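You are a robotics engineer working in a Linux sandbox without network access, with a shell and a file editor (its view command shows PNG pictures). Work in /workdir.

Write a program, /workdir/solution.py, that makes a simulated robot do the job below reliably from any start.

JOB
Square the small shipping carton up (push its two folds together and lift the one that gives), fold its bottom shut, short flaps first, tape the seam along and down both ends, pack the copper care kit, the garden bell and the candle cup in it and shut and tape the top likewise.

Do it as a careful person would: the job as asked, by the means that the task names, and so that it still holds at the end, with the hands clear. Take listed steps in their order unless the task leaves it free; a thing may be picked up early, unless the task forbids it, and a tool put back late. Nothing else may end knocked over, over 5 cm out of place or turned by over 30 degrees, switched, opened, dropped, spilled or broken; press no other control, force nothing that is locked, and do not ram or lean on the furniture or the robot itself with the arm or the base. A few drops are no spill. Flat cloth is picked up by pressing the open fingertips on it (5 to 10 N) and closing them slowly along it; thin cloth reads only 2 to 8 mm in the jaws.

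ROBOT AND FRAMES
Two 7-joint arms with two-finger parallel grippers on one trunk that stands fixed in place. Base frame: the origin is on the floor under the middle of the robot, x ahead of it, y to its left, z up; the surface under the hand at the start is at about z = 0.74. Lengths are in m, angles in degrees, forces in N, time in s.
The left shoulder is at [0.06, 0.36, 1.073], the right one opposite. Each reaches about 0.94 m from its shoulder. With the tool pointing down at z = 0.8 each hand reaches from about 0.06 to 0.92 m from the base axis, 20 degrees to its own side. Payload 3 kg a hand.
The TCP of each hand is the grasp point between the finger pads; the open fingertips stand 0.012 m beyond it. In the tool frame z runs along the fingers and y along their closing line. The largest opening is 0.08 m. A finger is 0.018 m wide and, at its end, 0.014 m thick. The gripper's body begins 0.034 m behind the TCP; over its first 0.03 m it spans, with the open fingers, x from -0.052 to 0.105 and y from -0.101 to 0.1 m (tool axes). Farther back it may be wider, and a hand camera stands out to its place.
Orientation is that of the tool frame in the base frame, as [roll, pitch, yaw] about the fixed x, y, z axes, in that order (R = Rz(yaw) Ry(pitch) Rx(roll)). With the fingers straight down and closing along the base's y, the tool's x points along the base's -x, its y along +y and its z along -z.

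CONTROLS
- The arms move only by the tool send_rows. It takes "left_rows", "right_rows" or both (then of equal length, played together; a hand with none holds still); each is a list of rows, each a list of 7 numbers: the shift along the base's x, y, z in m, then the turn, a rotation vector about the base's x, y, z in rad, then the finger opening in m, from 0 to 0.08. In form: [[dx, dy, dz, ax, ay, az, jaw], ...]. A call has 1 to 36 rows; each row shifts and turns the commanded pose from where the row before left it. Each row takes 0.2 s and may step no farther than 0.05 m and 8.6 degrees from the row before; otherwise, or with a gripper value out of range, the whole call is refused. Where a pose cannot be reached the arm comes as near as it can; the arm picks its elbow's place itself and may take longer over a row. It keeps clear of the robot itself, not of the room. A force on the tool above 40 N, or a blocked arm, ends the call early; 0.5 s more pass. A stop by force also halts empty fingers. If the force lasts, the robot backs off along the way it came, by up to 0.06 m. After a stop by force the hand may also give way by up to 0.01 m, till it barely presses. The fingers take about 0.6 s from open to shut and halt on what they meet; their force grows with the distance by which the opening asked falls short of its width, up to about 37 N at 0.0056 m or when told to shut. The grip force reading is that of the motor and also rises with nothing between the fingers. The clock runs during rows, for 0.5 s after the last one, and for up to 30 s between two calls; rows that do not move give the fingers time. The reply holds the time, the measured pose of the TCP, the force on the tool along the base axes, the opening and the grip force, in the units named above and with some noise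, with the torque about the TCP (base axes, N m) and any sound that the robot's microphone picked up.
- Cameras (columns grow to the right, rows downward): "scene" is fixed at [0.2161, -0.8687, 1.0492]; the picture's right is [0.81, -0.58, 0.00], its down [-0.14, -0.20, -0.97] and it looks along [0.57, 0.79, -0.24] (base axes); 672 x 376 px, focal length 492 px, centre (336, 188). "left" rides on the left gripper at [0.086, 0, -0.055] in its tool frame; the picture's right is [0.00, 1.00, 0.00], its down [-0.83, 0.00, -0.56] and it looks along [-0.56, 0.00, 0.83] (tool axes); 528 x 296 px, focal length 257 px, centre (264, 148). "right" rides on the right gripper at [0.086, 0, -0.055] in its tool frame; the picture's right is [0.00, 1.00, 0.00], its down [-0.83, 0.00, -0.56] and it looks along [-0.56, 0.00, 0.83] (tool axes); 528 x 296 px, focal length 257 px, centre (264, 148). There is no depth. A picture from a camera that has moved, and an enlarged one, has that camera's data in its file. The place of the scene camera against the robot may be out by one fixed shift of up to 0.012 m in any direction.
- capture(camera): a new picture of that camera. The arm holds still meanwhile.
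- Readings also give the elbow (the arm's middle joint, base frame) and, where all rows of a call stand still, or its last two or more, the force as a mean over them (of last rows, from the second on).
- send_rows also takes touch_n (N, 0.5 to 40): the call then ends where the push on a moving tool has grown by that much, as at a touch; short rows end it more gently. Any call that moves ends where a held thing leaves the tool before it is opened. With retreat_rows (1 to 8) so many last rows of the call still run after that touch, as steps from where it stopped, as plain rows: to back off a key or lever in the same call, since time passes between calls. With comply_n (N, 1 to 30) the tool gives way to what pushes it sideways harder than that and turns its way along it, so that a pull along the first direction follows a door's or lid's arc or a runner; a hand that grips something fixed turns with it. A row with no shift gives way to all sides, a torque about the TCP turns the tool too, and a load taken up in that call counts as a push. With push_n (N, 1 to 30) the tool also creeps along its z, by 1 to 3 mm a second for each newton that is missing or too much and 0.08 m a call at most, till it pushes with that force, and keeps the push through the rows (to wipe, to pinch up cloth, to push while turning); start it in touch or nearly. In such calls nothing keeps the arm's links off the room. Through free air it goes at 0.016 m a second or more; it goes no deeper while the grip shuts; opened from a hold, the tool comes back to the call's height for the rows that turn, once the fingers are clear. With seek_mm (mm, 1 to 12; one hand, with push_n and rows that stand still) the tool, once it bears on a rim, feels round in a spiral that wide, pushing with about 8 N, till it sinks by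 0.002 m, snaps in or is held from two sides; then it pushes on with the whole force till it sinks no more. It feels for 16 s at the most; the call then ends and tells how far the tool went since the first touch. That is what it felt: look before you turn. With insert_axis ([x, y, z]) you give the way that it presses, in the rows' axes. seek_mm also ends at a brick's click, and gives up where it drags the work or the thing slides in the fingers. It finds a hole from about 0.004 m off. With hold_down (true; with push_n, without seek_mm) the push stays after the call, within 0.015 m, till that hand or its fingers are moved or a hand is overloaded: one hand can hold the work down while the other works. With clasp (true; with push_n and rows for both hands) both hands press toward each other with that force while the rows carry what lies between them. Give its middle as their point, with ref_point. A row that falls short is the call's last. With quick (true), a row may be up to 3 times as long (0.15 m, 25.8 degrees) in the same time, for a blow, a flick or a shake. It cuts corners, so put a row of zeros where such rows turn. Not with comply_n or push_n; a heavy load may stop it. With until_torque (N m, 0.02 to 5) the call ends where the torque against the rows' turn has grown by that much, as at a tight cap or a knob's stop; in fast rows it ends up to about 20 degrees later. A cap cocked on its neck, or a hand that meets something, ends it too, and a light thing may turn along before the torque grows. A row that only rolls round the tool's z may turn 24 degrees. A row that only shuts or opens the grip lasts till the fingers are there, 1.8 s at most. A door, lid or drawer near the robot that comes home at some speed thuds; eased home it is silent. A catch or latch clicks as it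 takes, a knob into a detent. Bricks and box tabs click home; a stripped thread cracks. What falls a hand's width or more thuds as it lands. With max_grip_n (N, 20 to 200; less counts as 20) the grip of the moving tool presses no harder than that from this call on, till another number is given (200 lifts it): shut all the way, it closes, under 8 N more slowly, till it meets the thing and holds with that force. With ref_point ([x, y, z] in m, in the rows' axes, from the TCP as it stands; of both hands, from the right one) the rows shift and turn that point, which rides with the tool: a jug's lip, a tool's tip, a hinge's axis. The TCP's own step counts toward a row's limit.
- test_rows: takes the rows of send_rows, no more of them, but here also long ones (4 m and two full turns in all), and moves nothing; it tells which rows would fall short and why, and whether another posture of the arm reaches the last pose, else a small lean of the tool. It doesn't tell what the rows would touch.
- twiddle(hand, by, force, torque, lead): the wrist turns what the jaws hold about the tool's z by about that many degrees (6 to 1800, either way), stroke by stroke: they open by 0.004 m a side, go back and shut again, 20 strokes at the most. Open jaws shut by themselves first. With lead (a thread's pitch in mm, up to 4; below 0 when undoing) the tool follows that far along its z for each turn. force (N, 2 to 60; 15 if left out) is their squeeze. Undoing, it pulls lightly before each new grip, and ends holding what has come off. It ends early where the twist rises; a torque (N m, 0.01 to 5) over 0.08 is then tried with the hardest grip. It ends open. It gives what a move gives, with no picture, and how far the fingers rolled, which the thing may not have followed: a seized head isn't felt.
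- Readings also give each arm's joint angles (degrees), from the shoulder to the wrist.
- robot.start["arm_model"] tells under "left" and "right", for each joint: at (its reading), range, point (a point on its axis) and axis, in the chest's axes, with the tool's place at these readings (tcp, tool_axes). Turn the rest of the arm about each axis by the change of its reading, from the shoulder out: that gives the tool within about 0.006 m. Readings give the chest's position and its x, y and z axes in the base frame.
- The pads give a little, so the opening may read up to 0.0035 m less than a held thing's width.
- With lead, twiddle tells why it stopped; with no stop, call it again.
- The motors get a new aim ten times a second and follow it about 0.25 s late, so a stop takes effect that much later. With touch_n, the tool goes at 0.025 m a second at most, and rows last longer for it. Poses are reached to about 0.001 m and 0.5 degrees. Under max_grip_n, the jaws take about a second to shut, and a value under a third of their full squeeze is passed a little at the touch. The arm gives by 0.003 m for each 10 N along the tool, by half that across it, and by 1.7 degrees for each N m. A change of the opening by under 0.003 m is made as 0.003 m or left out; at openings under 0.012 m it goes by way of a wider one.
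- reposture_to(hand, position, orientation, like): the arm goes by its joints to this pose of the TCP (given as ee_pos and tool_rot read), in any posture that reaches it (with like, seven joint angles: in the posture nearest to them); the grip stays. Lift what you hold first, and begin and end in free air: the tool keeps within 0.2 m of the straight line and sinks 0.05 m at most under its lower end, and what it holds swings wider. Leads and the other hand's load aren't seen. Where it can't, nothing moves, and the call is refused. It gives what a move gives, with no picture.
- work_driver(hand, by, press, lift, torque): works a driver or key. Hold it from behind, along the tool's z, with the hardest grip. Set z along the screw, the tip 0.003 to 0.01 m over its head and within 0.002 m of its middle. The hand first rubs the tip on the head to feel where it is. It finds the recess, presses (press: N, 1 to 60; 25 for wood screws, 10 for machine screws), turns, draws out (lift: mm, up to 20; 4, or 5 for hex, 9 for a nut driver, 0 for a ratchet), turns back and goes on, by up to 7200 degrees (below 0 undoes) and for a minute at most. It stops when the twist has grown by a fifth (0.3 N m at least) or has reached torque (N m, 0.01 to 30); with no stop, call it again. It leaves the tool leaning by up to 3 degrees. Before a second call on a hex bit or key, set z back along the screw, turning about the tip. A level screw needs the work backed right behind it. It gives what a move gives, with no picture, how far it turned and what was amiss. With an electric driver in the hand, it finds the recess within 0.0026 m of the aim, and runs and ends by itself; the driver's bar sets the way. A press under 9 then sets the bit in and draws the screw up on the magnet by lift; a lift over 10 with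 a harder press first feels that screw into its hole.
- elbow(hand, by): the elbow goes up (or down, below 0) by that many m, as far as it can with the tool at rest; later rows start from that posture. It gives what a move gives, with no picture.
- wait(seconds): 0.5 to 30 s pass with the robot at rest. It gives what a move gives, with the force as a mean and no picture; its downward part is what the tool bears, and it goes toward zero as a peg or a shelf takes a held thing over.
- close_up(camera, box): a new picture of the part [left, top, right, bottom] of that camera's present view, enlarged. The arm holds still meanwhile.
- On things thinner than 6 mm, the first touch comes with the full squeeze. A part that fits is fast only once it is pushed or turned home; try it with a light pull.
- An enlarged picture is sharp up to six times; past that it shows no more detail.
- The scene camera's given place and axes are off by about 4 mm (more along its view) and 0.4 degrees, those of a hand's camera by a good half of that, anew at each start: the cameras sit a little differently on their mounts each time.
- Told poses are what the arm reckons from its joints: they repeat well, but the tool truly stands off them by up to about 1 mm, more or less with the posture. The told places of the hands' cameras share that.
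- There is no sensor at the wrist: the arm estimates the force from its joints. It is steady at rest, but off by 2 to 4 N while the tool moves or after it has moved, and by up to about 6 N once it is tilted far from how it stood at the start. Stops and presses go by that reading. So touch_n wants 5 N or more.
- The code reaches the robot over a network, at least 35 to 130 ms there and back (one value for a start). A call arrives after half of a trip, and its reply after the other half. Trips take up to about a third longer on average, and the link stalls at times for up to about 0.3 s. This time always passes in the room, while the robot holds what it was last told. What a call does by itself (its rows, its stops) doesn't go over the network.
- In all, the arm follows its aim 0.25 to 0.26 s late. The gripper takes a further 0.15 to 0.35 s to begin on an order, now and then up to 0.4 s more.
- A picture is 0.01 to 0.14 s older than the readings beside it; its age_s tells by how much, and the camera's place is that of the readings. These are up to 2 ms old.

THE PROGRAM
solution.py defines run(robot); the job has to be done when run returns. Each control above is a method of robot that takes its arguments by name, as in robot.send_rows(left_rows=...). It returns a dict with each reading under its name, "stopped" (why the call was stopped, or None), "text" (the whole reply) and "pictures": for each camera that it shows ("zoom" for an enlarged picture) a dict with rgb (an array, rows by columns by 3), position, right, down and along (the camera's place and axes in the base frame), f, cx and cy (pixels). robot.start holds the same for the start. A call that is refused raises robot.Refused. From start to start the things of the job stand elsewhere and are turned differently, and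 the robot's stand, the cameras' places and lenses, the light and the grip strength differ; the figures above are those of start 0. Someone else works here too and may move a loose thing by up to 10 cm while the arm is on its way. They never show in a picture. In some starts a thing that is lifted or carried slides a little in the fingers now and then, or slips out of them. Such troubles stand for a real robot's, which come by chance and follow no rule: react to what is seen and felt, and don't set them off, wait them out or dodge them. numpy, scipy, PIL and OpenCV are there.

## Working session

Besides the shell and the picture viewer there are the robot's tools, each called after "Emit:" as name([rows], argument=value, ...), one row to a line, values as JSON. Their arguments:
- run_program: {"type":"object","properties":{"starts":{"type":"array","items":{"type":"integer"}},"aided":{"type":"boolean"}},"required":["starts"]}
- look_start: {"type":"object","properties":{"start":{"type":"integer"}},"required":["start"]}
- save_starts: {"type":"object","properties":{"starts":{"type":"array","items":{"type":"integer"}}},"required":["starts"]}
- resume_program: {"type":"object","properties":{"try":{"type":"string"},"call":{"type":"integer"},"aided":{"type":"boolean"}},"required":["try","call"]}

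Start 0 reads:
time: 0.0
left_ee_pos: [0.4829, 0.0519, 1.0336]
left_tool_rot: [-180.0, 0.0, -179.9]
left_ft_force: [0.0, 0.0, 0.0]
left_torque: [0.0, 0.0, 0.0]
left_finger_gap: 0.08
left_grip_force: 0.0
left_joint angles: [31.8, -1.8, 4.2, 126.5, 0.2, 55.3, 36.1]
left_elbow: [0.1179, 0.317, 1.3909]
right_ee_pos: [0.539, -0.3518, 0.9862]
right_tool_rot: [180.0, -0.1, -180.0]
right_ft_force: [0.0, 0.0, 0.0]
right_torque: [0.0, 0.0, 0.0]
right_finger_gap: 0.08
right_grip_force: 0.0
right_joint angles: [0.2, -5.0, 0.8, 138.0, 0.0, 47.1, 1.0]
right_elbow: [0.114, -0.359, 1.3951]
chest position: [0.0, 0.0001, 1.073]
chest axes: [[1.0, 0.0, 0.0], [0.0, 1.0, 0.0], [0.0, 0.0, 1.0]]
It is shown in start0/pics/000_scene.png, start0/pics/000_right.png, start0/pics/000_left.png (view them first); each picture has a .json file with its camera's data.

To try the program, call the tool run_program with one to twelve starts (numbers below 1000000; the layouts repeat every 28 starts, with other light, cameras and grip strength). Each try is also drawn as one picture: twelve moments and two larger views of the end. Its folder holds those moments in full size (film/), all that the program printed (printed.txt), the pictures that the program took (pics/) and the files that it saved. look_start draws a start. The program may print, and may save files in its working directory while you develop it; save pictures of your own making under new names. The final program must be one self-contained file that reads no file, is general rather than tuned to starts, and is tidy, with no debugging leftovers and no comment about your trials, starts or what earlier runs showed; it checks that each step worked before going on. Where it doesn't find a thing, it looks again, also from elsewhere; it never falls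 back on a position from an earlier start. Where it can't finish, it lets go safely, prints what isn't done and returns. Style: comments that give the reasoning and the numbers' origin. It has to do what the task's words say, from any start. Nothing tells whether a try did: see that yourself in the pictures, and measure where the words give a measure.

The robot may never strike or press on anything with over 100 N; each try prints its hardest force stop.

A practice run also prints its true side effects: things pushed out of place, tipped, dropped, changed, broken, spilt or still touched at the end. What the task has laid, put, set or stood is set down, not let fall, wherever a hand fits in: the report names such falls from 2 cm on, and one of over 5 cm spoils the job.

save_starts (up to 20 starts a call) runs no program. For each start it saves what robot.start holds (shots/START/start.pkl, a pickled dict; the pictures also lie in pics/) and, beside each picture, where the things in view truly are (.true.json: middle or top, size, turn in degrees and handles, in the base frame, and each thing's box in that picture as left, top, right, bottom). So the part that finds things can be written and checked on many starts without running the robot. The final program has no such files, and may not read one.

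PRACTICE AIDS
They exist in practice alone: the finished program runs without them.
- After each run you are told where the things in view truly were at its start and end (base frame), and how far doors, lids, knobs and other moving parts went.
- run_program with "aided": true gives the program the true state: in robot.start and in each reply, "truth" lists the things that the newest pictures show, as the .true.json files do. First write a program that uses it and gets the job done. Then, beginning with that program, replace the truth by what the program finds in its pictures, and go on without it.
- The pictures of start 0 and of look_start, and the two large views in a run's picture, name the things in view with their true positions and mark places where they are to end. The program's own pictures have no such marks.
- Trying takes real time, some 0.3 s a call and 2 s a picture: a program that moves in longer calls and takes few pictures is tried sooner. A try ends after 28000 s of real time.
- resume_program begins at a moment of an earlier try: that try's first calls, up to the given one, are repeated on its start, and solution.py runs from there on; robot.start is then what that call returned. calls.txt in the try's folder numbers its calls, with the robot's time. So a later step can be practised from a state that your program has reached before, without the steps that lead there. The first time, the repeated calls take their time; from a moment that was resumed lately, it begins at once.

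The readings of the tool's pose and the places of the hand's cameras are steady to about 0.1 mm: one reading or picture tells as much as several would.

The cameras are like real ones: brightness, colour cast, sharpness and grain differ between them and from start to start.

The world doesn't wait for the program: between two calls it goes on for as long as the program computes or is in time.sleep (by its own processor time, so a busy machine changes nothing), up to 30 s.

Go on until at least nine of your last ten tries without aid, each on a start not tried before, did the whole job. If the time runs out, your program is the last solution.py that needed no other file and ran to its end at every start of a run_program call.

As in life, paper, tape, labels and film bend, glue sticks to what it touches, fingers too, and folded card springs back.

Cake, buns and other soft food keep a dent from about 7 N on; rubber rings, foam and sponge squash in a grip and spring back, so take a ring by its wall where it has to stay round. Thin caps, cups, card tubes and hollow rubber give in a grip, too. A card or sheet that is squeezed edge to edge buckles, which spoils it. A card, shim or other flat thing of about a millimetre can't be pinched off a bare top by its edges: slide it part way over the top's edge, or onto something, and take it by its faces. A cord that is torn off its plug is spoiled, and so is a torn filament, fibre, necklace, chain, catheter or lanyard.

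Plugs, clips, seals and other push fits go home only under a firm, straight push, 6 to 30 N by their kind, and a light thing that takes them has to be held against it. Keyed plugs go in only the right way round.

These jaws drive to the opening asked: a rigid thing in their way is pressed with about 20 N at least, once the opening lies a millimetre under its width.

```bash
cd /workdir; ls -laR . | head -50; cat start0/pics/*.json; nproc; free -g; python3 --version
```

```text
.:
total 16
drwxr-xr-x  4 agent agent 4096 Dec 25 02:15 .
drwxr-xr-x 22 root  root  4096 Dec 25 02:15 ..
drwxr-xr-x  2 agent agent 4096 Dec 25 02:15 pics
drwxr-xr-x  3 agent agent 4096 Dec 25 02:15 start0

./pics:
total 8
drwxr-xr-x 2 agent agent 4096 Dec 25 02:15 .
drwxr-xr-x 4 agent agent 4096 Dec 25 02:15 ..

./start0:
total 12
drwxr-xr-x 3 agent agent 4096 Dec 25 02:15 .
drwxr-xr-x 4 agent agent 4096 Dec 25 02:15 ..
drwxr-xr-x 2 agent agent 4096 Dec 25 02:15 pics

./start0/pics:
total 828
drwxr-xr-x 2 agent agent   4096 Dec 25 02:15 .
drwxr-xr-x 3 agent agent   4096 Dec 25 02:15 ..
-rw-r--r-- 1 agent agent    193 Jan  1  1970 000_left.json
-rw-r--r-- 1 agent agent 224744 Jan  1  1970 000_left.png
-rw-r--r-- 1 agent agent    196 Jan  1  1970 000_right.json
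-rw-r--r-- 1 agent agent 220093 Jan  1  1970 000_right.png
-rw-r--r-- 1 agent agent    196 Jan  1  1970 000_scene.json
-rw-r--r-- 1 agent agent 378038 Jan  1  1970 000_scene.png
{"position": [0.397, 0.0514, 1.0874], "right": [-0.0021, 1.0, -0.0014], "down": [0.8266, 0.0026, 0.5628], "along": [0.5628, -0.0, -0.8266], "f": 257.0, "cx": 264.0, "cy": 148.0, "age_s": 0.101}{"position": [0.453, -0.3517, 1.0417], "right": [0.0004, 1.0, -0.0025], "down": [0.8272, 0.0011, 0.5619], "along": [0.5619, -0.0023, -0.8272], "f": 257.0, "cx": 264.0, "cy": 148.0, "age_s": 0.101}{"position": [0.2161, -0.8687, 1.0492], "right": [0.812, -0.5836, 0.0], "down": [-0.1419, -0.1974, -0.97], "along": [0.5661, 0.7876, -0.2431], "f": 492.4, "cx": 336.0, "cy": 188.0, "age_s": 0.078}2
               total        used        free      shared  buff/cache   available
Mem:               3           0           3           0           0           3
Swap:              0           0           0
Python 3.13.15
```

View /workdir/start0/pics/000_scene.png

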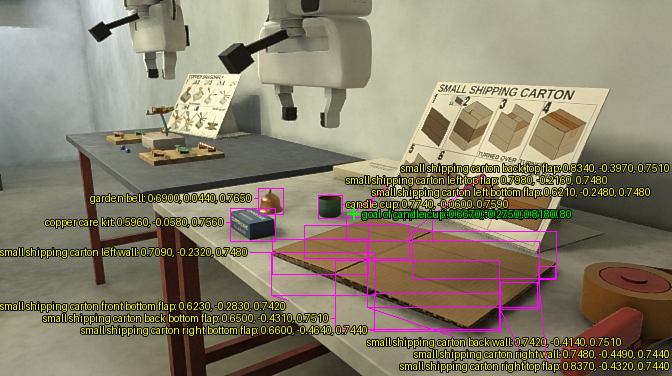

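View /workdir/start0/pics/000_right.png

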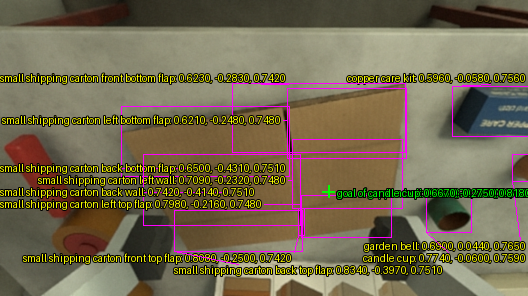

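View /workdir/start0/pics/000_left.png

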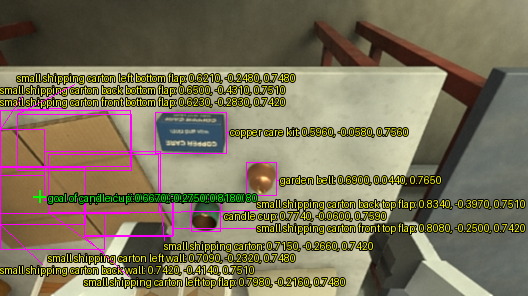

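Emit:
save_starts(starts=[0,1,2,3,4,5,6,7,8,9,10,11,12,13,14,15,16,17,18,19])

```text
shots/0: start.pkl, pics/000_scene.true.json, pics/000_right.true.json, pics/000_left.true.json
shots/1: start.pkl, pics/000_scene.true.json, pics/000_right.true.json, pics/000_left.true.json
shots/2: start.pkl, pics/000_scene.true.json, pics/000_right.true.json, pics/000_left.true.json
shots/3: start.pkl, pics/000_scene.true.json, pics/000_right.true.json, pics/000_left.true.json
shots/4: start.pkl, pics/000_scene.true.json, pics/000_right.true.json, pics/000_left.true.json
shots/5: start.pkl, pics/000_scene.true.json, pics/000_right.true.json, pics/000_left.true.json
shots/6: start.pkl, pics/000_scene.true.json, pics/000_right.true.json, pics/000_left.true.json
shots/7: start.pkl, pics/000_scene.true.json, pics/000_right.true.json, pics/000_left.true.json
shots/8: start.pkl, pics/000_scene.true.json, pics/000_right.true.json, pics/000_left.true.json
shots/9: start.pkl, pics/000_scene.true.json, pics/000_right.true.json, pics/000_left.true.json
shots/10: start.pkl, pics/000_scene.true.json, pics/000_right.true.json, pics/000_left.true.json
shots/11: start.pkl, pics/000_scene.true.json, pics/000_right.true.json, pics/000_left.true.json
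shots/12: start.pkl, pics/000_scene.true.json, pics/000_right.true.json, pics/000_left.true.json
shots/13: start.pkl, pics/000_scene.true.json, pics/000_right.true.json, pics/000_left.true.json
shots/14: start.pkl, pics/000_scene.true.json, pics/000_right.true.json, pics/000_left.true.json
shots/15: start.pkl, pics/000_scene.true.json, pics/000_right.true.json, pics/000_left.true.json
shots/16: start.pkl, pics/000_scene.true.json, pics/000_right.true.json, pics/000_left.true.json
shots/17: start.pkl, pics/000_scene.true.json, pics/000_right.true.json, pics/000_left.true.json
shots/18: start.pkl, pics/000_scene.true.json, pics/000_right.true.json, pics/000_left.true.json
shots/19: start.pkl, pics/000_scene.true.json, pics/000_right.true.json, pics/000_left.true.json
```

```bash
cd /workdir; ls shots/0 shots/0/pics; python3 -c "
import json,pickle
for c in ['scene','right','left']:
    d=json.load(open(f'shots/0/pics/000_{c}.true.json'))
    print(c)
    if isinstance(d,list):
        for x in d: print('  ',x)
    else:
        for k,v in d.items():
            print(k)
            if isinstance(v,list):
                for x in v: print('  ',x)
            else: print('   ',v)
s=pickle.load(open('shots/0/start.pkl','rb'))
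for k,v in s.items():
    if k!='pictures': print(k,':',v)
"
```

```text
shots/0:
pics
start.pkl

shots/0/pics:
000_left.json
000_left.png
000_left.true.json
000_right.json
000_right.png
000_right.true.json
000_scene.json
000_scene.png
000_scene.true.json
scene
time_s
    0.0
things
   {'name': 'small shipping carton', 'centre': [0.715, -0.266, 0.742], 'size': [0.22, 0.111, 0.004], 'yaw': -80.0, 'tilt': 0, 'foot_top_z': [0.74, 0.743]}
   {'name': 'copper care kit', 'centre': [0.596, -0.058, 0.756], 'size': [0.092, 0.05, 0.032], 'yaw': -92.0, 'tilt': 0, 'foot_top_z': [0.74, 0.772], 'box': [230, 208, 275, 241]}
   {'name': 'small shipping carton inside', 'top': [0.667, -0.275, 0.818], 'size': [0.208, 0.138], 'yaw': -80.0}
   {'name': 'garden bell', 'centre': [0.69, 0.044, 0.765], 'size': [0.053, 0.053, 0.051], 'yaw': 49.0, 'tilt': 0, 'foot_top_z': [0.74, 0.791], 'box': [258, 188, 283, 214]}
   {'name': 'candle cup', 'centre': [0.774, -0.06, 0.759], 'size': [0.049, 0.048, 0.038], 'yaw': 167.0, 'tilt': 0, 'foot_top_z': [0.74, 0.778], 'box': [318, 195, 342, 218]}
   {'name': 'small shipping carton front bottom flap', 'centre': [0.623, -0.283, 0.742], 'handles': [[0.587, -0.253, 0.742]], 'moves': 'turns', 'axis': [-0.18, 0.98, 0.0], 'pivot': [0.661, -0.276, 0.742], 'now': 0.0, 'shut_open': [90.0, 0.0], 'box': [271, 252, 375, 295]}
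   {'name': 'small shipping carton back bottom flap', 'centre': [0.65, -0.431, 0.751], 'handles': [[0.627, -0.471, 0.751]], 'moves': 'turns', 'axis': [0.18, -0.98, 0.0], 'pivot': [0.687, -0.424, 0.751], 'now': 0.0, 'shut_open': [90.0, 0.0], 'box': [335, 260, 499, 329]}
   {'name': 'small shipping carton left bottom flap', 'centre': [0.621, -0.248, 0.748], 'handles': [[0.596, -0.277, 0.749]], 'moves': 'turns', 'axis': [0.18, -0.98, 0.03], 'pivot': [0.658, -0.241, 0.748], 'now': 0.0, 'shut_open': [90.0, 0.0], 'box': [272, 239, 368, 274]}
   {'name': 'small shipping carton right bottom flap', 'centre': [0.66, -0.464, 0.744], 'handles': [[0.626, -0.446, 0.744]], 'moves': 'turns', 'axis': [-0.18, 0.98, -0.03], 'pivot': [0.697, -0.458, 0.744], 'now': -0.0, 'shut_open': [90.0, 0.0], 'box': [374, 293, 500, 331]}
   {'name': 'small shipping carton left wall', 'centre': [0.709, -0.232, 0.748], 'moves': 'turns', 'axis': [-0.98, -0.18, 0.0], 'pivot': [0.723, -0.306, 0.749], 'now': 2.0, 'shut_open': [90.0, 0.0], 'box': [304, 225, 409, 258]}
   {'name': 'small shipping carton back wall', 'centre': [0.742, -0.414, 0.751], 'moves': 'turns', 'axis': [-0.98, -0.18, 0.0], 'pivot': [0.762, -0.522, 0.749], 'now': 178.0, 'shut_open': [90.0, 0.0], 'box': [367, 241, 539, 307]}
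   {'name': 'small shipping carton right wall', 'centre': [0.748, -0.449, 0.744], 'moves': 'turns', 'axis': [-0.98, -0.18, 0.0], 'pivot': [0.735, -0.375, 0.743], 'now': 2.0, 'shut_open': [90.0, 0.0], 'box': [500, 282, 537, 309]}
   {'name': 'small shipping carton left top flap', 'centre': [0.798, -0.216, 0.748], 'handles': [[0.827, -0.211, 0.748]], 'moves': 'turns', 'axis': [-0.18, 0.98, -0.03], 'pivot': [0.76, -0.223, 0.748], 'now': 0.0, 'shut_open': [90.0, 0.0], 'box': [346, 217, 432, 241]}
   {'name': 'small shipping carton front top flap', 'centre': [0.808, -0.25, 0.742], 'handles': [[0.837, -0.244, 0.742]], 'moves': 'turns', 'axis': [0.18, -0.98, 0.0], 'pivot': [0.77, -0.257, 0.742], 'now': 0.0, 'shut_open': [90.0, 0.0]}
   {'name': 'small shipping carton back top flap', 'centre': [0.834, -0.397, 0.751], 'handles': [[0.864, -0.392, 0.751]], 'moves': 'turns', 'axis': [-0.18, 0.98, 0.0], 'pivot': [0.797, -0.404, 0.751], 'now': 0.0, 'shut_open': [90.0, 0.0], 'box': [412, 231, 556, 278]}
   {'name': 'small shipping carton right top flap', 'centre': [0.837, -0.432, 0.744], 'handles': [[0.866, -0.427, 0.744]], 'moves': 'turns', 'axis': [0.18, -0.98, 0.03], 'pivot': [0.799, -0.439, 0.744], 'now': -0.0, 'shut_open': [90.0, 0.0], 'box': [538, 266, 555, 279]}
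right
time_s
    0.0
things
   {'name': 'small shipping carton', 'centre': [0.715, -0.266, 0.742], 'size': [0.22, 0.111, 0.004], 'yaw': -80.0, 'tilt': 0, 'foot_top_z': [0.74, 0.743]}
   {'name': 'copper care kit', 'centre': [0.596, -0.058, 0.756], 'size': [0.092, 0.05, 0.032], 'yaw': -92.0, 'tilt': 0, 'foot_top_z': [0.74, 0.772], 'box': [452, 86, 528, 136]}
   {'name': 'small shipping carton inside', 'top': [0.667, -0.275, 0.818], 'size': [0.208, 0.138], 'yaw': -80.0}
   {'name': 'garden bell', 'centre': [0.69, 0.044, 0.765], 'size': [0.053, 0.053, 0.051], 'yaw': 49.0, 'tilt': 0, 'foot_top_z': [0.74, 0.791], 'box': [512, 154, 528, 181]}
   {'name': 'candle cup', 'centre': [0.774, -0.06, 0.759], 'size': [0.049, 0.048, 0.038], 'yaw': 167.0, 'tilt': 0, 'foot_top_z': [0.74, 0.778], 'box': [426, 194, 471, 232]}
   {'name': 'small shipping carton front bottom flap', 'centre': [0.623, -0.283, 0.742], 'handles': [[0.587, -0.253, 0.742]], 'moves': 'turns', 'axis': [-0.18, 0.98, 0.0], 'pivot': [0.661, -0.276, 0.742], 'now': 0.0, 'shut_open': [90.0, 0.0], 'box': [232, 83, 405, 152]}
   {'name': 'small shipping carton back bottom flap', 'centre': [0.65, -0.431, 0.751], 'handles': [[0.627, -0.471, 0.751]], 'moves': 'turns', 'axis': [0.18, -0.98, 0.0], 'pivot': [0.687, -0.424, 0.751], 'now': 0.0, 'shut_open': [90.0, 0.0], 'box': [121, 106, 289, 176]}
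   {'name': 'small shipping carton left bottom flap', 'centre': [0.621, -0.248, 0.748], 'handles': [[0.596, -0.277, 0.749]], 'moves': 'turns', 'axis': [0.18, -0.98, 0.03], 'pivot': [0.658, -0.241, 0.748], 'now': 0.0, 'shut_open': [90.0, 0.0], 'box': [287, 88, 406, 158]}
   {'name': 'small shipping carton right bottom flap', 'centre': [0.66, -0.464, 0.744], 'handles': [[0.626, -0.446, 0.744]], 'moves': 'turns', 'axis': [-0.18, 0.98, -0.03], 'pivot': [0.697, -0.458, 0.744], 'now': -0.0, 'shut_open': [90.0, 0.0]}
   {'name': 'small shipping carton left wall', 'centre': [0.709, -0.232, 0.748], 'moves': 'turns', 'axis': [-0.98, -0.18, 0.0], 'pivot': [0.723, -0.306, 0.749], 'now': 2.0, 'shut_open': [90.0, 0.0], 'box': [292, 139, 402, 208]}
   {'name': 'small shipping carton back wall', 'centre': [0.742, -0.414, 0.751], 'moves': 'turns', 'axis': [-0.98, -0.18, 0.0], 'pivot': [0.762, -0.522, 0.749], 'now': 178.0, 'shut_open': [90.0, 0.0], 'box': [143, 154, 300, 225]}
   {'name': 'small shipping carton right wall', 'centre': [0.748, -0.449, 0.744], 'moves': 'turns', 'axis': [-0.98, -0.18, 0.0], 'pivot': [0.735, -0.375, 0.743], 'now': 2.0, 'shut_open': [90.0, 0.0]}
   {'name': 'small shipping carton left top flap', 'centre': [0.798, -0.216, 0.748], 'handles': [[0.827, -0.211, 0.748]], 'moves': 'turns', 'axis': [-0.18, 0.98, -0.03], 'pivot': [0.76, -0.223, 0.748], 'now': 0.0, 'shut_open': [90.0, 0.0], 'box': [301, 195, 391, 237]}
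   {'name': 'small shipping carton front top flap', 'centre': [0.808, -0.25, 0.742], 'handles': [[0.837, -0.244, 0.742]], 'moves': 'turns', 'axis': [0.18, -0.98, 0.0], 'pivot': [0.77, -0.257, 0.742], 'now': 0.0, 'shut_open': [90.0, 0.0], 'box': [298, 208, 304, 235]}
   {'name': 'small shipping carton back top flap', 'centre': [0.834, -0.397, 0.751], 'handles': [[0.864, -0.392, 0.751]], 'moves': 'turns', 'axis': [-0.18, 0.98, 0.0], 'pivot': [0.797, -0.404, 0.751], 'now': 0.0, 'shut_open': [90.0, 0.0], 'box': [174, 210, 302, 251]}
   {'name': 'small shipping carton right top flap', 'centre': [0.837, -0.432, 0.744], 'handles': [[0.866, -0.427, 0.744]], 'moves': 'turns', 'axis': [0.18, -0.98, 0.03], 'pivot': [0.799, -0.439, 0.744], 'now': -0.0, 'shut_open': [90.0, 0.0]}
left
time_s
    0.0
things
   {'name': 'small shipping carton', 'centre': [0.715, -0.266, 0.742], 'size': [0.22, 0.111, 0.004], 'yaw': -80.0, 'tilt': 0, 'foot_top_z': [0.74, 0.743], 'box': [44, 151, 160, 200]}
   {'name': 'copper care kit', 'centre': [0.596, -0.058, 0.756], 'size': [0.092, 0.05, 0.032], 'yaw': -92.0, 'tilt': 0, 'foot_top_z': [0.74, 0.772], 'box': [155, 112, 226, 153]}
   {'name': 'small shipping carton inside', 'top': [0.667, -0.275, 0.818], 'size': [0.208, 0.138], 'yaw': -80.0}
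   {'name': 'garden bell', 'centre': [0.69, 0.044, 0.765], 'size': [0.053, 0.053, 0.051], 'yaw': 49.0, 'tilt': 0, 'foot_top_z': [0.74, 0.791], 'box': [246, 162, 276, 195]}
   {'name': 'candle cup', 'centre': [0.774, -0.06, 0.759], 'size': [0.049, 0.048, 0.038], 'yaw': 167.0, 'tilt': 0, 'foot_top_z': [0.74, 0.778], 'box': [191, 199, 220, 231]}
   {'name': 'small shipping carton front bottom flap', 'centre': [0.623, -0.283, 0.742], 'handles': [[0.587, -0.253, 0.742]], 'moves': 'turns', 'axis': [-0.18, 0.98, 0.0], 'pivot': [0.661, -0.276, 0.742], 'now': 0.0, 'shut_open': [90.0, 0.0], 'box': [0, 110, 130, 166]}
   {'name': 'small shipping carton back bottom flap', 'centre': [0.65, -0.431, 0.751], 'handles': [[0.627, -0.471, 0.751]], 'moves': 'turns', 'axis': [0.18, -0.98, 0.0], 'pivot': [0.687, -0.424, 0.751], 'now': 0.0, 'shut_open': [90.0, 0.0], 'box': [0, 129, 44, 175]}
   {'name': 'small shipping carton left bottom flap', 'centre': [0.621, -0.248, 0.748], 'handles': [[0.596, -0.277, 0.749]], 'moves': 'turns', 'axis': [0.18, -0.98, 0.03], 'pivot': [0.658, -0.241, 0.748], 'now': 0.0, 'shut_open': [90.0, 0.0], 'box': [17, 114, 131, 170]}
   {'name': 'small shipping carton right bottom flap', 'centre': [0.66, -0.464, 0.744], 'handles': [[0.626, -0.446, 0.744]], 'moves': 'turns', 'axis': [-0.18, 0.98, -0.03], 'pivot': [0.697, -0.458, 0.744], 'now': -0.0, 'shut_open': [90.0, 0.0]}
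   {'name': 'small shipping carton left wall', 'centre': [0.709, -0.232, 0.748], 'moves': 'turns', 'axis': [-0.98, -0.18, 0.0], 'pivot': [0.723, -0.306, 0.749], 'now': 2.0, 'shut_open': [90.0, 0.0], 'box': [48, 154, 158, 212]}
   {'name': 'small shipping carton back wall', 'centre': [0.742, -0.414, 0.751], 'moves': 'turns', 'axis': [-0.98, -0.18, 0.0], 'pivot': [0.762, -0.522, 0.749], 'now': 178.0, 'shut_open': [90.0, 0.0], 'box': [0, 167, 85, 224]}
   {'name': 'small shipping carton right wall', 'centre': [0.748, -0.449, 0.744], 'moves': 'turns', 'axis': [-0.98, -0.18, 0.0], 'pivot': [0.735, -0.375, 0.743], 'now': 2.0, 'shut_open': [90.0, 0.0]}
   {'name': 'small shipping carton left top flap', 'centre': [0.798, -0.216, 0.748], 'handles': [[0.827, -0.211, 0.748]], 'moves': 'turns', 'axis': [-0.18, 0.98, -0.03], 'pivot': [0.76, -0.223, 0.748], 'now': 0.0, 'shut_open': [90.0, 0.0], 'box': [84, 200, 172, 236]}
   {'name': 'small shipping carton front top flap', 'centre': [0.808, -0.25, 0.742], 'handles': [[0.837, -0.244, 0.742]], 'moves': 'turns', 'axis': [0.18, -0.98, 0.0], 'pivot': [0.77, -0.257, 0.742], 'now': 0.0, 'shut_open': [90.0, 0.0], 'box': [84, 200, 173, 235]}
   {'name': 'small shipping carton back top flap', 'centre': [0.834, -0.397, 0.751], 'handles': [[0.864, -0.392, 0.751]], 'moves': 'turns', 'axis': [-0.18, 0.98, 0.0], 'pivot': [0.797, -0.404, 0.751], 'now': 0.0, 'shut_open': [90.0, 0.0], 'box': [0, 213, 104, 249]}
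   {'name': 'small shipping carton right top flap', 'centre': [0.837, -0.432, 0.744], 'handles': [[0.866, -0.427, 0.744]], 'moves': 'turns', 'axis': [0.18, -0.98, 0.03], 'pivot': [0.799, -0.439, 0.744], 'now': -0.0, 'shut_open': [90.0, 0.0]}
stopped : None
text : time: 0.0
left_ee_pos: [0.4829, 0.0519, 1.0336]
left_tool_rot: [-180.0, 0.0, -179.9]
left_ft_force: [0.0, 0.0, 0.0]
left_torque: [0.0, 0.0, 0.0]
left_finger_gap: 0.08
left_grip_force: 0.0
left_joint angles: [31.8, -1.8, 4.2, 126.5, 0.2, 55.3, 36.1]
left_elbow: [0.1179, 0.317, 1.3909]
right_ee_pos: [0.539, -0.3518, 0.9862]
right_tool_rot: [180.0, -0.1, -180.0]
right_ft_force: [0.0, 0.0, 0.0]
right_torque: [0.0, 0.0, 0.0]
right_finger_gap: 0.08
right_grip_force: 0.0
right_joint angles: [0.2, -5.0, 0.8, 138.0, 0.0, 47.1, 1.0]
right_elbow: [0.114, -0.359, 1.3951]
chest position: [0.0, 0.0001, 1.073]
chest axes: [[1.0, 0.0, 0.0], [0.0, 1.0, 0.0], [0.0, 0.0, 1.0]]
time : 0.0
left_ee_pos : [0.4829, 0.0519, 1.0336]
left_tool_rot : [-180.0, 0.0, -179.9]
left_ft_force : [0.0, 0.0, 0.0]
left_torque : [0.0, 0.0, 0.0]
left_finger_gap : 0.08
left_grip_force : 0.0
left_joint angles : [31.8, -1.8, 4.2, 126.5, 0.2, 55.3, 36.1]
left_elbow : [0.1179, 0.317, 1.3909]
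right_ee_pos : [0.539, -0.3518, 0.9862]
right_tool_rot : [180.0, -0.1, -180.0]
right_ft_force : [0.0, 0.0, 0.0]
right_torque : [0.0, 0.0, 0.0]
right_finger_gap : 0.08
right_grip_force : 0.0
right_joint angles : [0.2, -5.0, 0.8, 138.0, 0.0, 47.1, 1.0]
right_elbow : [0.114, -0.359, 1.3951]
chest position : [0.0, 0.0001, 1.073]
chest axes : [[1.0, 0.0, 0.0], [0.0, 1.0, 0.0], [0.0, 0.0, 1.0]]
arm_model : {'left': {'at': [31.84, -1.78, 4.22, 126.48, 0.17, 55.34, 36.07], 'range': [[-164.0, 164.0], [-99.0, 99.0], [-164.0, 164.0], [6.0, 174.0], [-164.0, 164.0], [-33.0, 179.0], [-209.0, 119.0]], 'point': [[0.06, 0.36, 0.0], [0.06, 0.36, 0.0], [0.0517, 0.3652, 0.3158], [0.1183, 0.3166, 0.3184], [0.4117, 0.1034, 0.1676], [0.4117, 0.1034, 0.1676], [0.4828, 0.0518, 0.0606]], 'axis': [[0.0, 0.0, -1.0], [0.5276, 0.8495, 0.0], [0.0264, -0.0164, -0.9995], [0.5887, 0.8084, 0.0023], [-0.6654, 0.4829, 0.5693], [0.5873, 0.8094, -0.0002], [0.0007, -0.0003, 1.0]], 'slides': [False, False, False, False, False, False, False], 'tcp': [0.4828, 0.0518, -0.0394], 'tool_axes': [[-1.0, -0.0017, 0.0007], [-0.0017, 1.0, 0.0003], [-0.0007, 0.0003, -1.0]]}, 'right': {'at': [0.21, -5.04, 0.8, 138.03, 0.04, 47.11, 1.01], 'range': [[-164.0, 164.0], [-99.0, 99.0], [-164.0, 164.0], [6.0, 174.0], [-164.0, 164.0], [-33.0, 179.0], [-209.0, 119.0]], 'point': [[0.06, -0.36, 0.0], [0.06, -0.36, 0.0], [0.0323, -0.3601, 0.3148], [0.1144, -0.3587, 0.322], [0.4515, -0.353, 0.1205], [0.4515, -0.353, 0.1205], [0.5393, -0.3516, 0.0133]], 'axis': [[0.0, 0.0, 1.0], [-0.0037, 1.0, 0.0], [-0.0878, -0.0003, 0.9961], [-0.0175, 0.9998, -0.0012], [0.7313, 0.012, -0.682], [-0.0171, 0.9999, -0.0008], [-0.0018, -0.0008, -1.0]], 'slides': [False, False, False, False, False, False, False], 'tcp': [0.5391, -0.3517, -0.0867], 'tool_axes':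 [[-1.0, 0.0006, 0.0018], [0.0006, 1.0, -0.0008], [-0.0018, -0.0008, -1.0]]}}
```

Emit:
save_starts(starts=[20,21,22,23,24,25,26,27])

```text
shots/20: start.pkl, pics/000_scene.true.json, pics/000_right.true.json, pics/000_left.true.json
shots/21: start.pkl, pics/000_scene.true.json, pics/000_right.true.json, pics/000_left.true.json
shots/22: start.pkl, pics/000_scene.true.json, pics/000_right.true.json, pics/000_left.true.json
shots/23: start.pkl, pics/000_scene.true.json, pics/000_right.true.json, pics/000_left.true.json
shots/24: start.pkl, pics/000_scene.true.json, pics/000_right.true.json, pics/000_left.true.json
shots/25: start.pkl, pics/000_scene.true.json, pics/000_right.true.json, pics/000_left.true.json
shots/26: start.pkl, pics/000_scene.true.json, pics/000_right.true.json, pics/000_left.true.json
shots/27: start.pkl, pics/000_scene.true.json, pics/000_right.true.json, pics/000_left.true.json
```

```bash
cd /workdir; mkdir -p v tools; cat > tools/mont.py <<'E'
import sys
from PIL import Image, ImageDraw
def mont(files,out,cols=3,scale=1.0,labels=None):
    ims=[Image.open(f).convert('RGB') for f in files]
    w=int(max(i.width for i in ims)*scale);h=int(max(i.height for i in ims)*scale)
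    rows=(len(ims)+cols-1)//cols
    M=Image.new('RGB',(w*cols,h*rows))
    for k,i in enumerate(ims):
        i=i.resize((int(i.width*scale),int(i.height*scale)),Image.LANCZOS)
        d=ImageDraw.Draw(i); d.text((3,3),labels[k] if labels else files[k][-28:],fill=(255,255,0))
        M.paste(i,((k%cols)*w,(k//cols)*h))
    M.save(out)
if __name__=='__main__':
    mont(sys.argv[4:],sys.argv[1],int(sys.argv[2]),float(sys.argv[3]))
E
python3 tools/mont.py v/a.png 3 0.9 $(for i in 0 1 2 3 4 5 6 7 8 9 10 11; do echo shots/$i/pics/000_scene.png; done)
python3 - <<'E'
import json,pickle
for s in range(28):
    T={}
    for c in ['scene','right','left']:
        d=json.load(open(f'/workdir/shots/{s}/pics/000_{c}.true.json'))
        for t in d['things']: T[t['name']]=t
    st=pickle.load(open(f'/workdir/shots/{s}/start.pkl','rb'))
    print(s, st['left_ee_pos'],st['right_ee_pos'], st['chest position'])
    for k,t in T.items():
        if 'flap' in k or 'wall' in k: continue
        print('    ',k,t.get('centre',t.get('top')),t.get('size'),t.get('yaw'),t.get('foot_top_z'))
E
```

```text
0 [0.4829, 0.0519, 1.0336] [0.539, -0.3518, 0.9862] [0.0, 0.0001, 1.073]
     small shipping carton [0.715, -0.266, 0.742] [0.22, 0.111, 0.004] -80.0 [0.74, 0.743]
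     copper care kit [0.596, -0.058, 0.756] [0.092, 0.05, 0.032] -92.0 [0.74, 0.772]
     small shipping carton inside [0.667, -0.275, 0.818] [0.208, 0.138] -80.0 None
     garden bell [0.69, 0.044, 0.765] [0.053, 0.053, 0.051] 49.0 [0.74, 0.791]
     candle cup [0.774, -0.06, 0.759] [0.049, 0.048, 0.038] 167.0 [0.74, 0.778]
1 [0.5601, 0.2158, 1.0213] [0.4747, -0.2117, 1.051] [0.0, 0.0, 1.0728]
     small shipping carton [0.722, -0.187, 0.742] [0.22, 0.111, 0.004] -94.0 [0.74, 0.743]
     copper care kit [0.641, 0.145, 0.756] [0.092, 0.05, 0.032] -134.0 [0.74, 0.772]
     small shipping carton inside [0.673, -0.184, 0.818] [0.208, 0.138] -94.0 None
     garden bell [0.636, 0.006, 0.765] [0.053, 0.053, 0.051] -126.0 [0.74, 0.791]
     candle cup [0.807, 0.145, 0.759] [0.049, 0.048, 0.038] -129.0 [0.74, 0.778]
2 [0.5001, 0.2058, 1.0332] [0.4538, -0.2564, 0.9807] [0.0, -0.0, 1.0729]
     small shipping carton [0.74, -0.175, 0.742] [0.22, 0.111, 0.004] -90.0 [0.74, 0.743]
     copper care kit [0.685, 0.122, 0.756] [0.092, 0.05, 0.032] 26.0 [0.74, 0.772]
     small shipping carton inside [0.69, -0.175, 0.818] [0.208, 0.138] -90.0 None
     garden bell [0.784, 0.125, 0.765] [0.053, 0.053, 0.051] -76.0 [0.74, 0.791]
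     candle cup [0.805, 0.207, 0.759] [0.049, 0.048, 0.038] 146.0 [0.74, 0.778]
3 [0.6159, 0.2011, 0.9952] [0.4959, -0.3333, 1.0024] [0.0001, -0.0, 1.0729]
     small shipping carton [0.716, -0.219, 0.742] [0.22, 0.111, 0.004] -64.0 [0.74, 0.743]
     copper care kit [0.749, 0.054, 0.756] [0.092, 0.05, 0.032] -32.0 [0.74, 0.772]
     small shipping carton inside [0.671, -0.24, 0.818] [0.208, 0.138] -64.0 None
     garden bell [0.868, 0.016, 0.765] [0.053, 0.053, 0.051] -12.0 [0.74, 0.791]
     candle cup [0.707, 0.174, 0.759] [0.049, 0.048, 0.038] -45.0 [0.74, 0.778]
4 [0.5616, 0.1669, 1.0175] [0.5806, -0.2459, 0.9838] [-0.0002, -0.0001, 1.073]
     small shipping carton [0.74, -0.125, 0.742] [0.22, 0.111, 0.004] -90.0 [0.74, 0.743]
     copper care kit [0.681, 0.082, 0.756] [0.092, 0.05, 0.032] -103.0 [0.74, 0.772]
     small shipping carton inside [0.69, -0.125, 0.818] [0.208, 0.138] -90.0 None
     garden bell [0.877, 0.151, 0.765] [0.053, 0.053, 0.051] -125.0 [0.74, 0.791]
     candle cup [0.784, 0.282, 0.759] [0.049, 0.048, 0.038] -101.0 [0.74, 0.778]
     red tape gun [0.774, -0.556, 0.769] [0.307, 0.125, 0.058] 10.0 [0.74, 0.798]
5 [0.6029, 0.2785, 1.081] [0.6046, -0.2346, 1.0039] [-0.0001, -0.0001, 1.0729]
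     small shipping carton [0.702, -0.107, 0.742] [0.22, 0.111, 0.004] -67.0 [0.74, 0.743]
     copper care kit [0.73, 0.305, 0.756] [0.092, 0.05, 0.032] -64.0 [0.74, 0.772]
     small shipping carton inside [0.657, -0.126, 0.818] [0.208, 0.138] -67.0 None
     garden bell [0.745, 0.08, 0.765] [0.053, 0.053, 0.051] 8.0 [0.74, 0.791]
     candle cup [0.614, 0.137, 0.759] [0.049, 0.048, 0.038] 120.0 [0.74, 0.778]
     red tape gun [0.754, -0.535, 0.769] [0.307, 0.125, 0.058] 19.0 [0.74, 0.798]
     carton leaflet [0.997, -0.102, 0.873] [0.42, 0.193, 0.265] -78.0 [0.74, 1.005]
6 [0.5352, 0.1337, 0.9777] [0.4839, -0.2099, 0.9978] [-0.0001, 0.0, 1.0729]
     small shipping carton [0.748, -0.161, 0.742] [0.22, 0.111, 0.004] -90.0 [0.74, 0.743]
     copper care kit [0.725, 0.039, 0.756] [0.092, 0.05, 0.032] 18.0 [0.74, 0.772]
     small shipping carton inside [0.698, -0.161, 0.818] [0.208, 0.138] -90.0 None
     garden bell [0.837, 0.063, 0.765] [0.053, 0.053, 0.051] -103.0 [0.74, 0.791]
     candle cup [0.73, 0.147, 0.759] [0.049, 0.048, 0.038] -70.0 [0.74, 0.778]
7 [0.5479, 0.2206, 1.0777] [0.4834, -0.2482, 0.9776] [0.0, -0.0001, 1.073]
     small shipping carton [0.76, -0.193, 0.742] [0.22, 0.111, 0.004] -91.0 [0.74, 0.743]
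     copper care kit [0.8, 0.232, 0.756] [0.092, 0.05, 0.032] 109.0 [0.74, 0.772]
     small shipping carton inside [0.711, -0.192, 0.818] [0.208, 0.138] -91.0 None
     garden bell [0.777, 0.04, 0.765] [0.053, 0.053, 0.051] -12.0 [0.74, 0.791]
     candle cup [0.704, 0.251, 0.759] [0.049, 0.048, 0.038] 57.0 [0.74, 0.778]
8 [0.5008, 0.231, 1.0548] [0.5381, -0.2195, 1.057] [0.0001, -0.0001, 1.0731]
     small shipping carton [0.691, -0.146, 0.742] [0.22, 0.111, 0.004] -74.0 [0.74, 0.743]
     copper care kit [0.8, 0.209, 0.756] [0.092, 0.05, 0.032] -37.0 [0.74, 0.772]
     small shipping carton inside [0.644, -0.16, 0.818] [0.208, 0.138] -74.0 None
     garden bell [0.849, 0.036, 0.765] [0.053, 0.053, 0.051] -115.0 [0.74, 0.791]
     candle cup [0.674, 0.238, 0.759] [0.049, 0.048, 0.038] 140.0 [0.74, 0.778]
9 [0.5183, 0.1165, 1.0546] [0.5546, -0.3038, 1.0192] [0.0001, -0.0001, 1.0729]
     small shipping carton [0.748, -0.157, 0.742] [0.22, 0.111, 0.004] -107.0 [0.74, 0.743]
     copper care kit [0.671, 0.113, 0.756] [0.092, 0.05, 0.032] 24.0 [0.74, 0.772]
     small shipping carton inside [0.701, -0.142, 0.818] [0.208, 0.138] -107.0 None
     garden bell [0.774, 0.007, 0.765] [0.053, 0.053, 0.051] 107.0 [0.74, 0.791]
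     candle cup [0.554, 0.14, 0.759] [0.049, 0.048, 0.038] -154.0 [0.74, 0.778]
     red tape gun [0.724, -0.556, 0.769] [0.307, 0.125, 0.058] 10.0 [0.74, 0.798]
10 [0.5905, 0.1626, 1.0832] [0.5612, -0.3761, 1.0249] [-0.0002, 0.0001, 1.0733]
     small shipping carton [0.702, -0.207, 0.742] [0.22, 0.111, 0.004] -99.0 [0.74, 0.743]
     copper care kit [0.6, 0.014, 0.756] [0.092, 0.05, 0.032] 36.0 [0.74, 0.772]
     small shipping carton inside [0.653, -0.199, 0.818] [0.208, 0.138] -99.0 None
     garden bell [0.704, -0.023, 0.765] [0.053, 0.053, 0.051] 57.0 [0.74, 0.791]
     candle cup [0.632, 0.205, 0.759] [0.049, 0.048, 0.038] 98.0 [0.74, 0.778]
     red tape gun [0.724, -0.606, 0.769] [0.307, 0.125, 0.058] 10.0 [0.74, 0.798]
11 [0.5224, 0.2507, 1.0146] [0.5867, -0.3044, 1.0499] [-0.0001, -0.0001, 1.073]
     small shipping carton [0.733, -0.1, 0.742] [0.22, 0.111, 0.004] -97.0 [0.74, 0.743]
     copper care kit [0.812, 0.115, 0.756] [0.092, 0.05, 0.032] 89.0 [0.74, 0.772]
     small shipping carton inside [0.684, -0.094, 0.818] [0.208, 0.138] -97.0 None
     garden bell [0.703, 0.185, 0.765] [0.053, 0.053, 0.051] 130.0 [0.74, 0.791]
     candle cup [0.595, 0.115, 0.759] [0.049, 0.048, 0.038] 153.0 [0.74, 0.778]
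     red tape gun [0.7, -0.527, 0.769] [0.307, 0.125, 0.058] 17.0 [0.74, 0.798]
12 [0.5778, 0.2139, 0.9786] [0.478, -0.3013, 1.0092] [0.0001, 0.0, 1.073]
     small shipping carton [0.7, -0.209, 0.742] [0.22, 0.111, 0.004] -81.0 [0.74, 0.743]
     copper care kit [0.676, 0.158, 0.756] [0.092, 0.05, 0.032] 168.0 [0.74, 0.772]
     small shipping carton inside [0.651, -0.217, 0.818] [0.208, 0.138] -81.0 None
     garden bell [0.752, 0.0, 0.765] [0.053, 0.053, 0.051] -21.0 [0.74, 0.791]
     candle cup [0.823, 0.151, 0.759] [0.049, 0.048, 0.038] -133.0 [0.74, 0.778]
13 [0.5282, 0.2013, 1.0286] [0.5095, -0.3494, 1.0435] [0.0, -0.0, 1.0731]
     small shipping carton [0.686, -0.186, 0.742] [0.22, 0.111, 0.004] -65.0 [0.74, 0.743]
     copper care kit [0.888, 0.166, 0.756] [0.092, 0.05, 0.032] 173.0 [0.74, 0.772]
     small shipping carton inside [0.64, -0.206, 0.818] [0.208, 0.138] -65.0 None
     garden bell [0.72, 0.054, 0.765] [0.053, 0.053, 0.051] 139.0 [0.74, 0.791]
     candle cup [0.665, 0.185, 0.759] [0.049, 0.048, 0.038] -45.0 [0.74, 0.778]
14 [0.5356, 0.2032, 1.0612] [0.543, -0.2985, 0.996] [0.0002, 0.0, 1.073]
     small shipping carton [0.703, -0.173, 0.742] [0.22, 0.111, 0.004] -103.0 [0.74, 0.743]
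     copper care kit [0.675, 0.093, 0.756] [0.092, 0.05, 0.032] 22.0 [0.74, 0.772]
     small shipping carton inside [0.655, -0.162, 0.818] [0.208, 0.138] -103.0 None
     garden bell [0.783, 0.025, 0.765] [0.053, 0.053, 0.051] -163.0 [0.74, 0.791]
     candle cup [0.571, 0.002, 0.759] [0.049, 0.048, 0.038] -108.0 [0.74, 0.778]
     red tape gun [0.699, -0.645, 0.769] [0.307, 0.125, 0.058] 17.0 [0.74, 0.798]
15 [0.6431, 0.2112, 1.0711] [0.518, -0.3259, 1.0197] [0.0002, -0.0, 1.0731]
     small shipping carton [0.716, -0.172, 0.742] [0.22, 0.111, 0.004] -113.0 [0.74, 0.743]
     copper care kit [0.702, 0.065, 0.756] [0.092, 0.05, 0.032] -130.0 [0.74, 0.772]
     small shipping carton inside [0.671, -0.153, 0.818] [0.208, 0.138] -113.0 None
     garden bell [0.879, -0.043, 0.765] [0.053, 0.053, 0.051] 36.0 [0.74, 0.791]
     candle cup [0.664, 0.196, 0.759] [0.049, 0.048, 0.038] -12.0 [0.74, 0.778]
16 [0.5463, 0.0977, 0.9856] [0.5236, -0.3862, 1.006] [-0.0003, 0.0001, 1.0729]
     small shipping carton [0.732, -0.263, 0.742] [0.22, 0.111, 0.004] -106.0 [0.74, 0.743]
     copper care kit [0.605, 0.09, 0.756] [0.092, 0.05, 0.032] -166.0 [0.74, 0.772]
     small shipping carton inside [0.684, -0.249, 0.818] [0.208, 0.138] -106.0 None
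     garden bell [0.652, -0.053, 0.765] [0.053, 0.053, 0.051] 115.0 [0.74, 0.791]
     candle cup [0.73, 0.2, 0.759] [0.049, 0.048, 0.038] -156.0 [0.74, 0.778]
     red tape gun [0.724, -0.656, 0.769] [0.307, 0.125, 0.058] 10.0 [0.74, 0.798]
17 [0.5182, 0.2051, 1.0465] [0.6254, -0.2928, 1.02] [-0.0001, -0.0001, 1.0728]
     small shipping carton [0.648, -0.185, 0.742] [0.22, 0.111, 0.004] -97.0 [0.74, 0.743]
     copper care kit [0.732, 0.086, 0.756] [0.092, 0.05, 0.032] 4.0 [0.74, 0.772]
     small shipping carton inside [0.599, -0.179, 0.818] [0.208, 0.138] -97.0 None
     garden bell [0.688, -0.007, 0.765] [0.053, 0.053, 0.051] 62.0 [0.74, 0.791]
     candle cup [0.722, 0.187, 0.759] [0.049, 0.048, 0.038] -130.0 [0.74, 0.778]
18 [0.526, 0.2041, 1.0365] [0.5371, -0.3424, 1.0479] [-0.0, 0.0001, 1.073]
     small shipping carton [0.675, -0.175, 0.742] [0.22, 0.111, 0.004] -73.0 [0.74, 0.743]
     copper care kit [0.645, 0.029, 0.756] [0.092, 0.05, 0.032] -173.0 [0.74, 0.772]
     small shipping carton inside [0.627, -0.189, 0.818] [0.208, 0.138] -73.0 None
     garden bell [0.766, 0.152, 0.765] [0.053, 0.053, 0.051] 9.0 [0.74, 0.791]
     candle cup [0.81, 0.057, 0.759] [0.049, 0.048, 0.038] 147.0 [0.74, 0.778]
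19 [0.5267, 0.2648, 0.9889] [0.6127, -0.2076, 0.9797] [0.0, -0.0001, 1.0731]
     small shipping carton [0.69, -0.075, 0.742] [0.22, 0.111, 0.004] -90.0 [0.74, 0.743]
     copper care kit [0.69, 0.22, 0.756] [0.092, 0.05, 0.032] -10.0 [0.74, 0.772]
     small shipping carton inside [0.64, -0.075, 0.818] [0.208, 0.138] -90.0 None
     garden bell [0.592, 0.172, 0.765] [0.053, 0.053, 0.051] 28.0 [0.74, 0.791]
     candle cup [0.819, 0.252, 0.759] [0.049, 0.048, 0.038] 115.0 [0.74, 0.778]
     red tape gun [0.724, -0.506, 0.769] [0.307, 0.125, 0.058] 10.0 [0.74, 0.798]
     carton leaflet [1.029, -0.15, 0.873] [0.42, 0.193, 0.265] -90.0 [0.74, 1.005]
20 [0.4932, 0.3122, 1.08] [0.5385, -0.1843, 1.0155] [0.0001, 0.0002, 1.0729]
     small shipping carton [0.69, -0.075, 0.742] [0.22, 0.111, 0.004] -90.0 [0.74, 0.743]
     copper care kit [0.715, 0.345, 0.756] [0.092, 0.05, 0.032] 86.0 [0.74, 0.772]
     small shipping carton inside [0.64, -0.075, 0.818] [0.208, 0.138] -90.0 None
     garden bell [0.826, 0.197, 0.765] [0.053, 0.053, 0.051] -48.0 [0.74, 0.791]
     candle cup [0.55, 0.226, 0.759] [0.049, 0.048, 0.038] -122.0 [0.74, 0.778]
21 [0.4942, 0.1981, 1.052] [0.5319, -0.1568, 1.0798] [0.0001, -0.0001, 1.073]
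     small shipping carton [0.694, -0.042, 0.742] [0.22, 0.111, 0.004] -77.0 [0.74, 0.743]
     copper care kit [0.769, 0.205, 0.756] [0.092, 0.05, 0.032] -148.0 [0.74, 0.772]
     small shipping carton inside [0.646, -0.054, 0.818] [0.208, 0.138] -77.0 None
     garden bell [0.892, 0.261, 0.765] [0.053, 0.053, 0.051] 164.0 [0.74, 0.791]
     candle cup [0.641, 0.161, 0.759] [0.049, 0.048, 0.038] 141.0 [0.74, 0.778]
22 [0.5287, 0.2471, 1.0638] [0.5665, -0.2869, 1.0451] [-0.0001, -0.0001, 1.073]
     small shipping carton [0.72, -0.118, 0.742] [0.22, 0.111, 0.004] -84.0 [0.74, 0.743]
     copper care kit [0.812, 0.212, 0.756] [0.092, 0.05, 0.032] -77.0 [0.74, 0.772]
     small shipping carton inside [0.671, -0.123, 0.818] [0.208, 0.138] -84.0 None
     garden bell [0.645, 0.044, 0.765] [0.053, 0.053, 0.051] -82.0 [0.74, 0.791]
     candle cup [0.613, 0.189, 0.759] [0.049, 0.048, 0.038] -146.0 [0.74, 0.778]
     red tape gun [0.7, -0.458, 0.769] [0.307, 0.125, 0.058] 11.0 [0.74, 0.798]
23 [0.6301, 0.2078, 0.9936] [0.5453, -0.231, 1.0518] [0.0001, -0.0002, 1.0729]
     small shipping carton [0.695, -0.109, 0.742] [0.22, 0.111, 0.004] -94.0 [0.74, 0.743]
     copper care kit [0.817, 0.084, 0.756] [0.092, 0.05, 0.032] 144.0 [0.74, 0.772]
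     small shipping carton inside [0.645, -0.105, 0.818] [0.208, 0.138] -94.0 None
     garden bell [0.761, 0.328, 0.765] [0.053, 0.053, 0.051] 106.0 [0.74, 0.791]
     candle cup [0.709, 0.126, 0.759] [0.049, 0.048, 0.038] -168.0 [0.74, 0.778]
24 [0.5769, 0.2738, 1.0744] [0.5292, -0.1843, 1.0449] [0.0002, 0.0, 1.073]
     small shipping carton [0.74, -0.125, 0.742] [0.22, 0.111, 0.004] -90.0 [0.74, 0.743]
     copper care kit [0.701, 0.26, 0.756] [0.092, 0.05, 0.032] 138.0 [0.74, 0.772]
     small shipping carton inside [0.69, -0.125, 0.818] [0.208, 0.138] -90.0 None
     garden bell [0.735, 0.13, 0.765] [0.053, 0.053, 0.051] 176.0 [0.74, 0.791]
     candle cup [0.856, 0.165, 0.759] [0.049, 0.048, 0.038] -140.0 [0.74, 0.778]
25 [0.5596, 0.2308, 1.003] [0.5002, -0.2062, 1.057] [0.0, -0.0001, 1.0731]
     copper care kit [0.639, 0.102, 0.756] [0.092, 0.05, 0.032] 114.0 [0.74, 0.772]
     small shipping carton inside [0.708, -0.151, 0.818] [0.208, 0.138] -132.0 None
     garden bell [0.794, 0.042, 0.765] [0.053, 0.053, 0.051] -24.0 [0.74, 0.791]
     candle cup [0.778, 0.179, 0.759] [0.049, 0.048, 0.038] 85.0 [0.74, 0.778]
26 [0.4832, 0.0436, 1.03] [0.5335, -0.3981, 1.0442] [0.0001, -0.0001, 1.073]
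     small shipping carton [0.722, -0.269, 0.742] [0.22, 0.111, 0.004] -90.0 [0.74, 0.743]
     copper care kit [0.605, 0.007, 0.756] [0.092, 0.05, 0.032] 9.0 [0.74, 0.772]
     small shipping carton inside [0.672, -0.269, 0.818] [0.208, 0.138] -90.0 None
     garden bell [0.713, 0.052, 0.765] [0.053, 0.053, 0.051] 152.0 [0.74, 0.791]
     candle cup [0.714, -0.079, 0.759] [0.049, 0.048, 0.038] 115.0 [0.74, 0.778]
     red tape gun [0.711, -0.682, 0.769] [0.307, 0.125, 0.058] -7.0 [0.74, 0.798]
27 [0.532, 0.1746, 1.0785] [0.4817, -0.2081, 1.017] [-0.0002, 0.0, 1.073]
     small shipping carton [0.667, -0.135, 0.742] [0.22, 0.111, 0.004] -74.0 [0.74, 0.743]
     copper care kit [0.673, 0.143, 0.756] [0.092, 0.05, 0.032] -35.0 [0.74, 0.772]
     small shipping carton inside [0.619, -0.149, 0.818] [0.208, 0.138] -74.0 None
     garden bell [0.818, 0.067, 0.765] [0.053, 0.053, 0.051] 56.0 [0.74, 0.791]
     candle cup [0.895, 0.205, 0.759] [0.049, 0.048, 0.038] -89.0 [0.74, 0.778]
```

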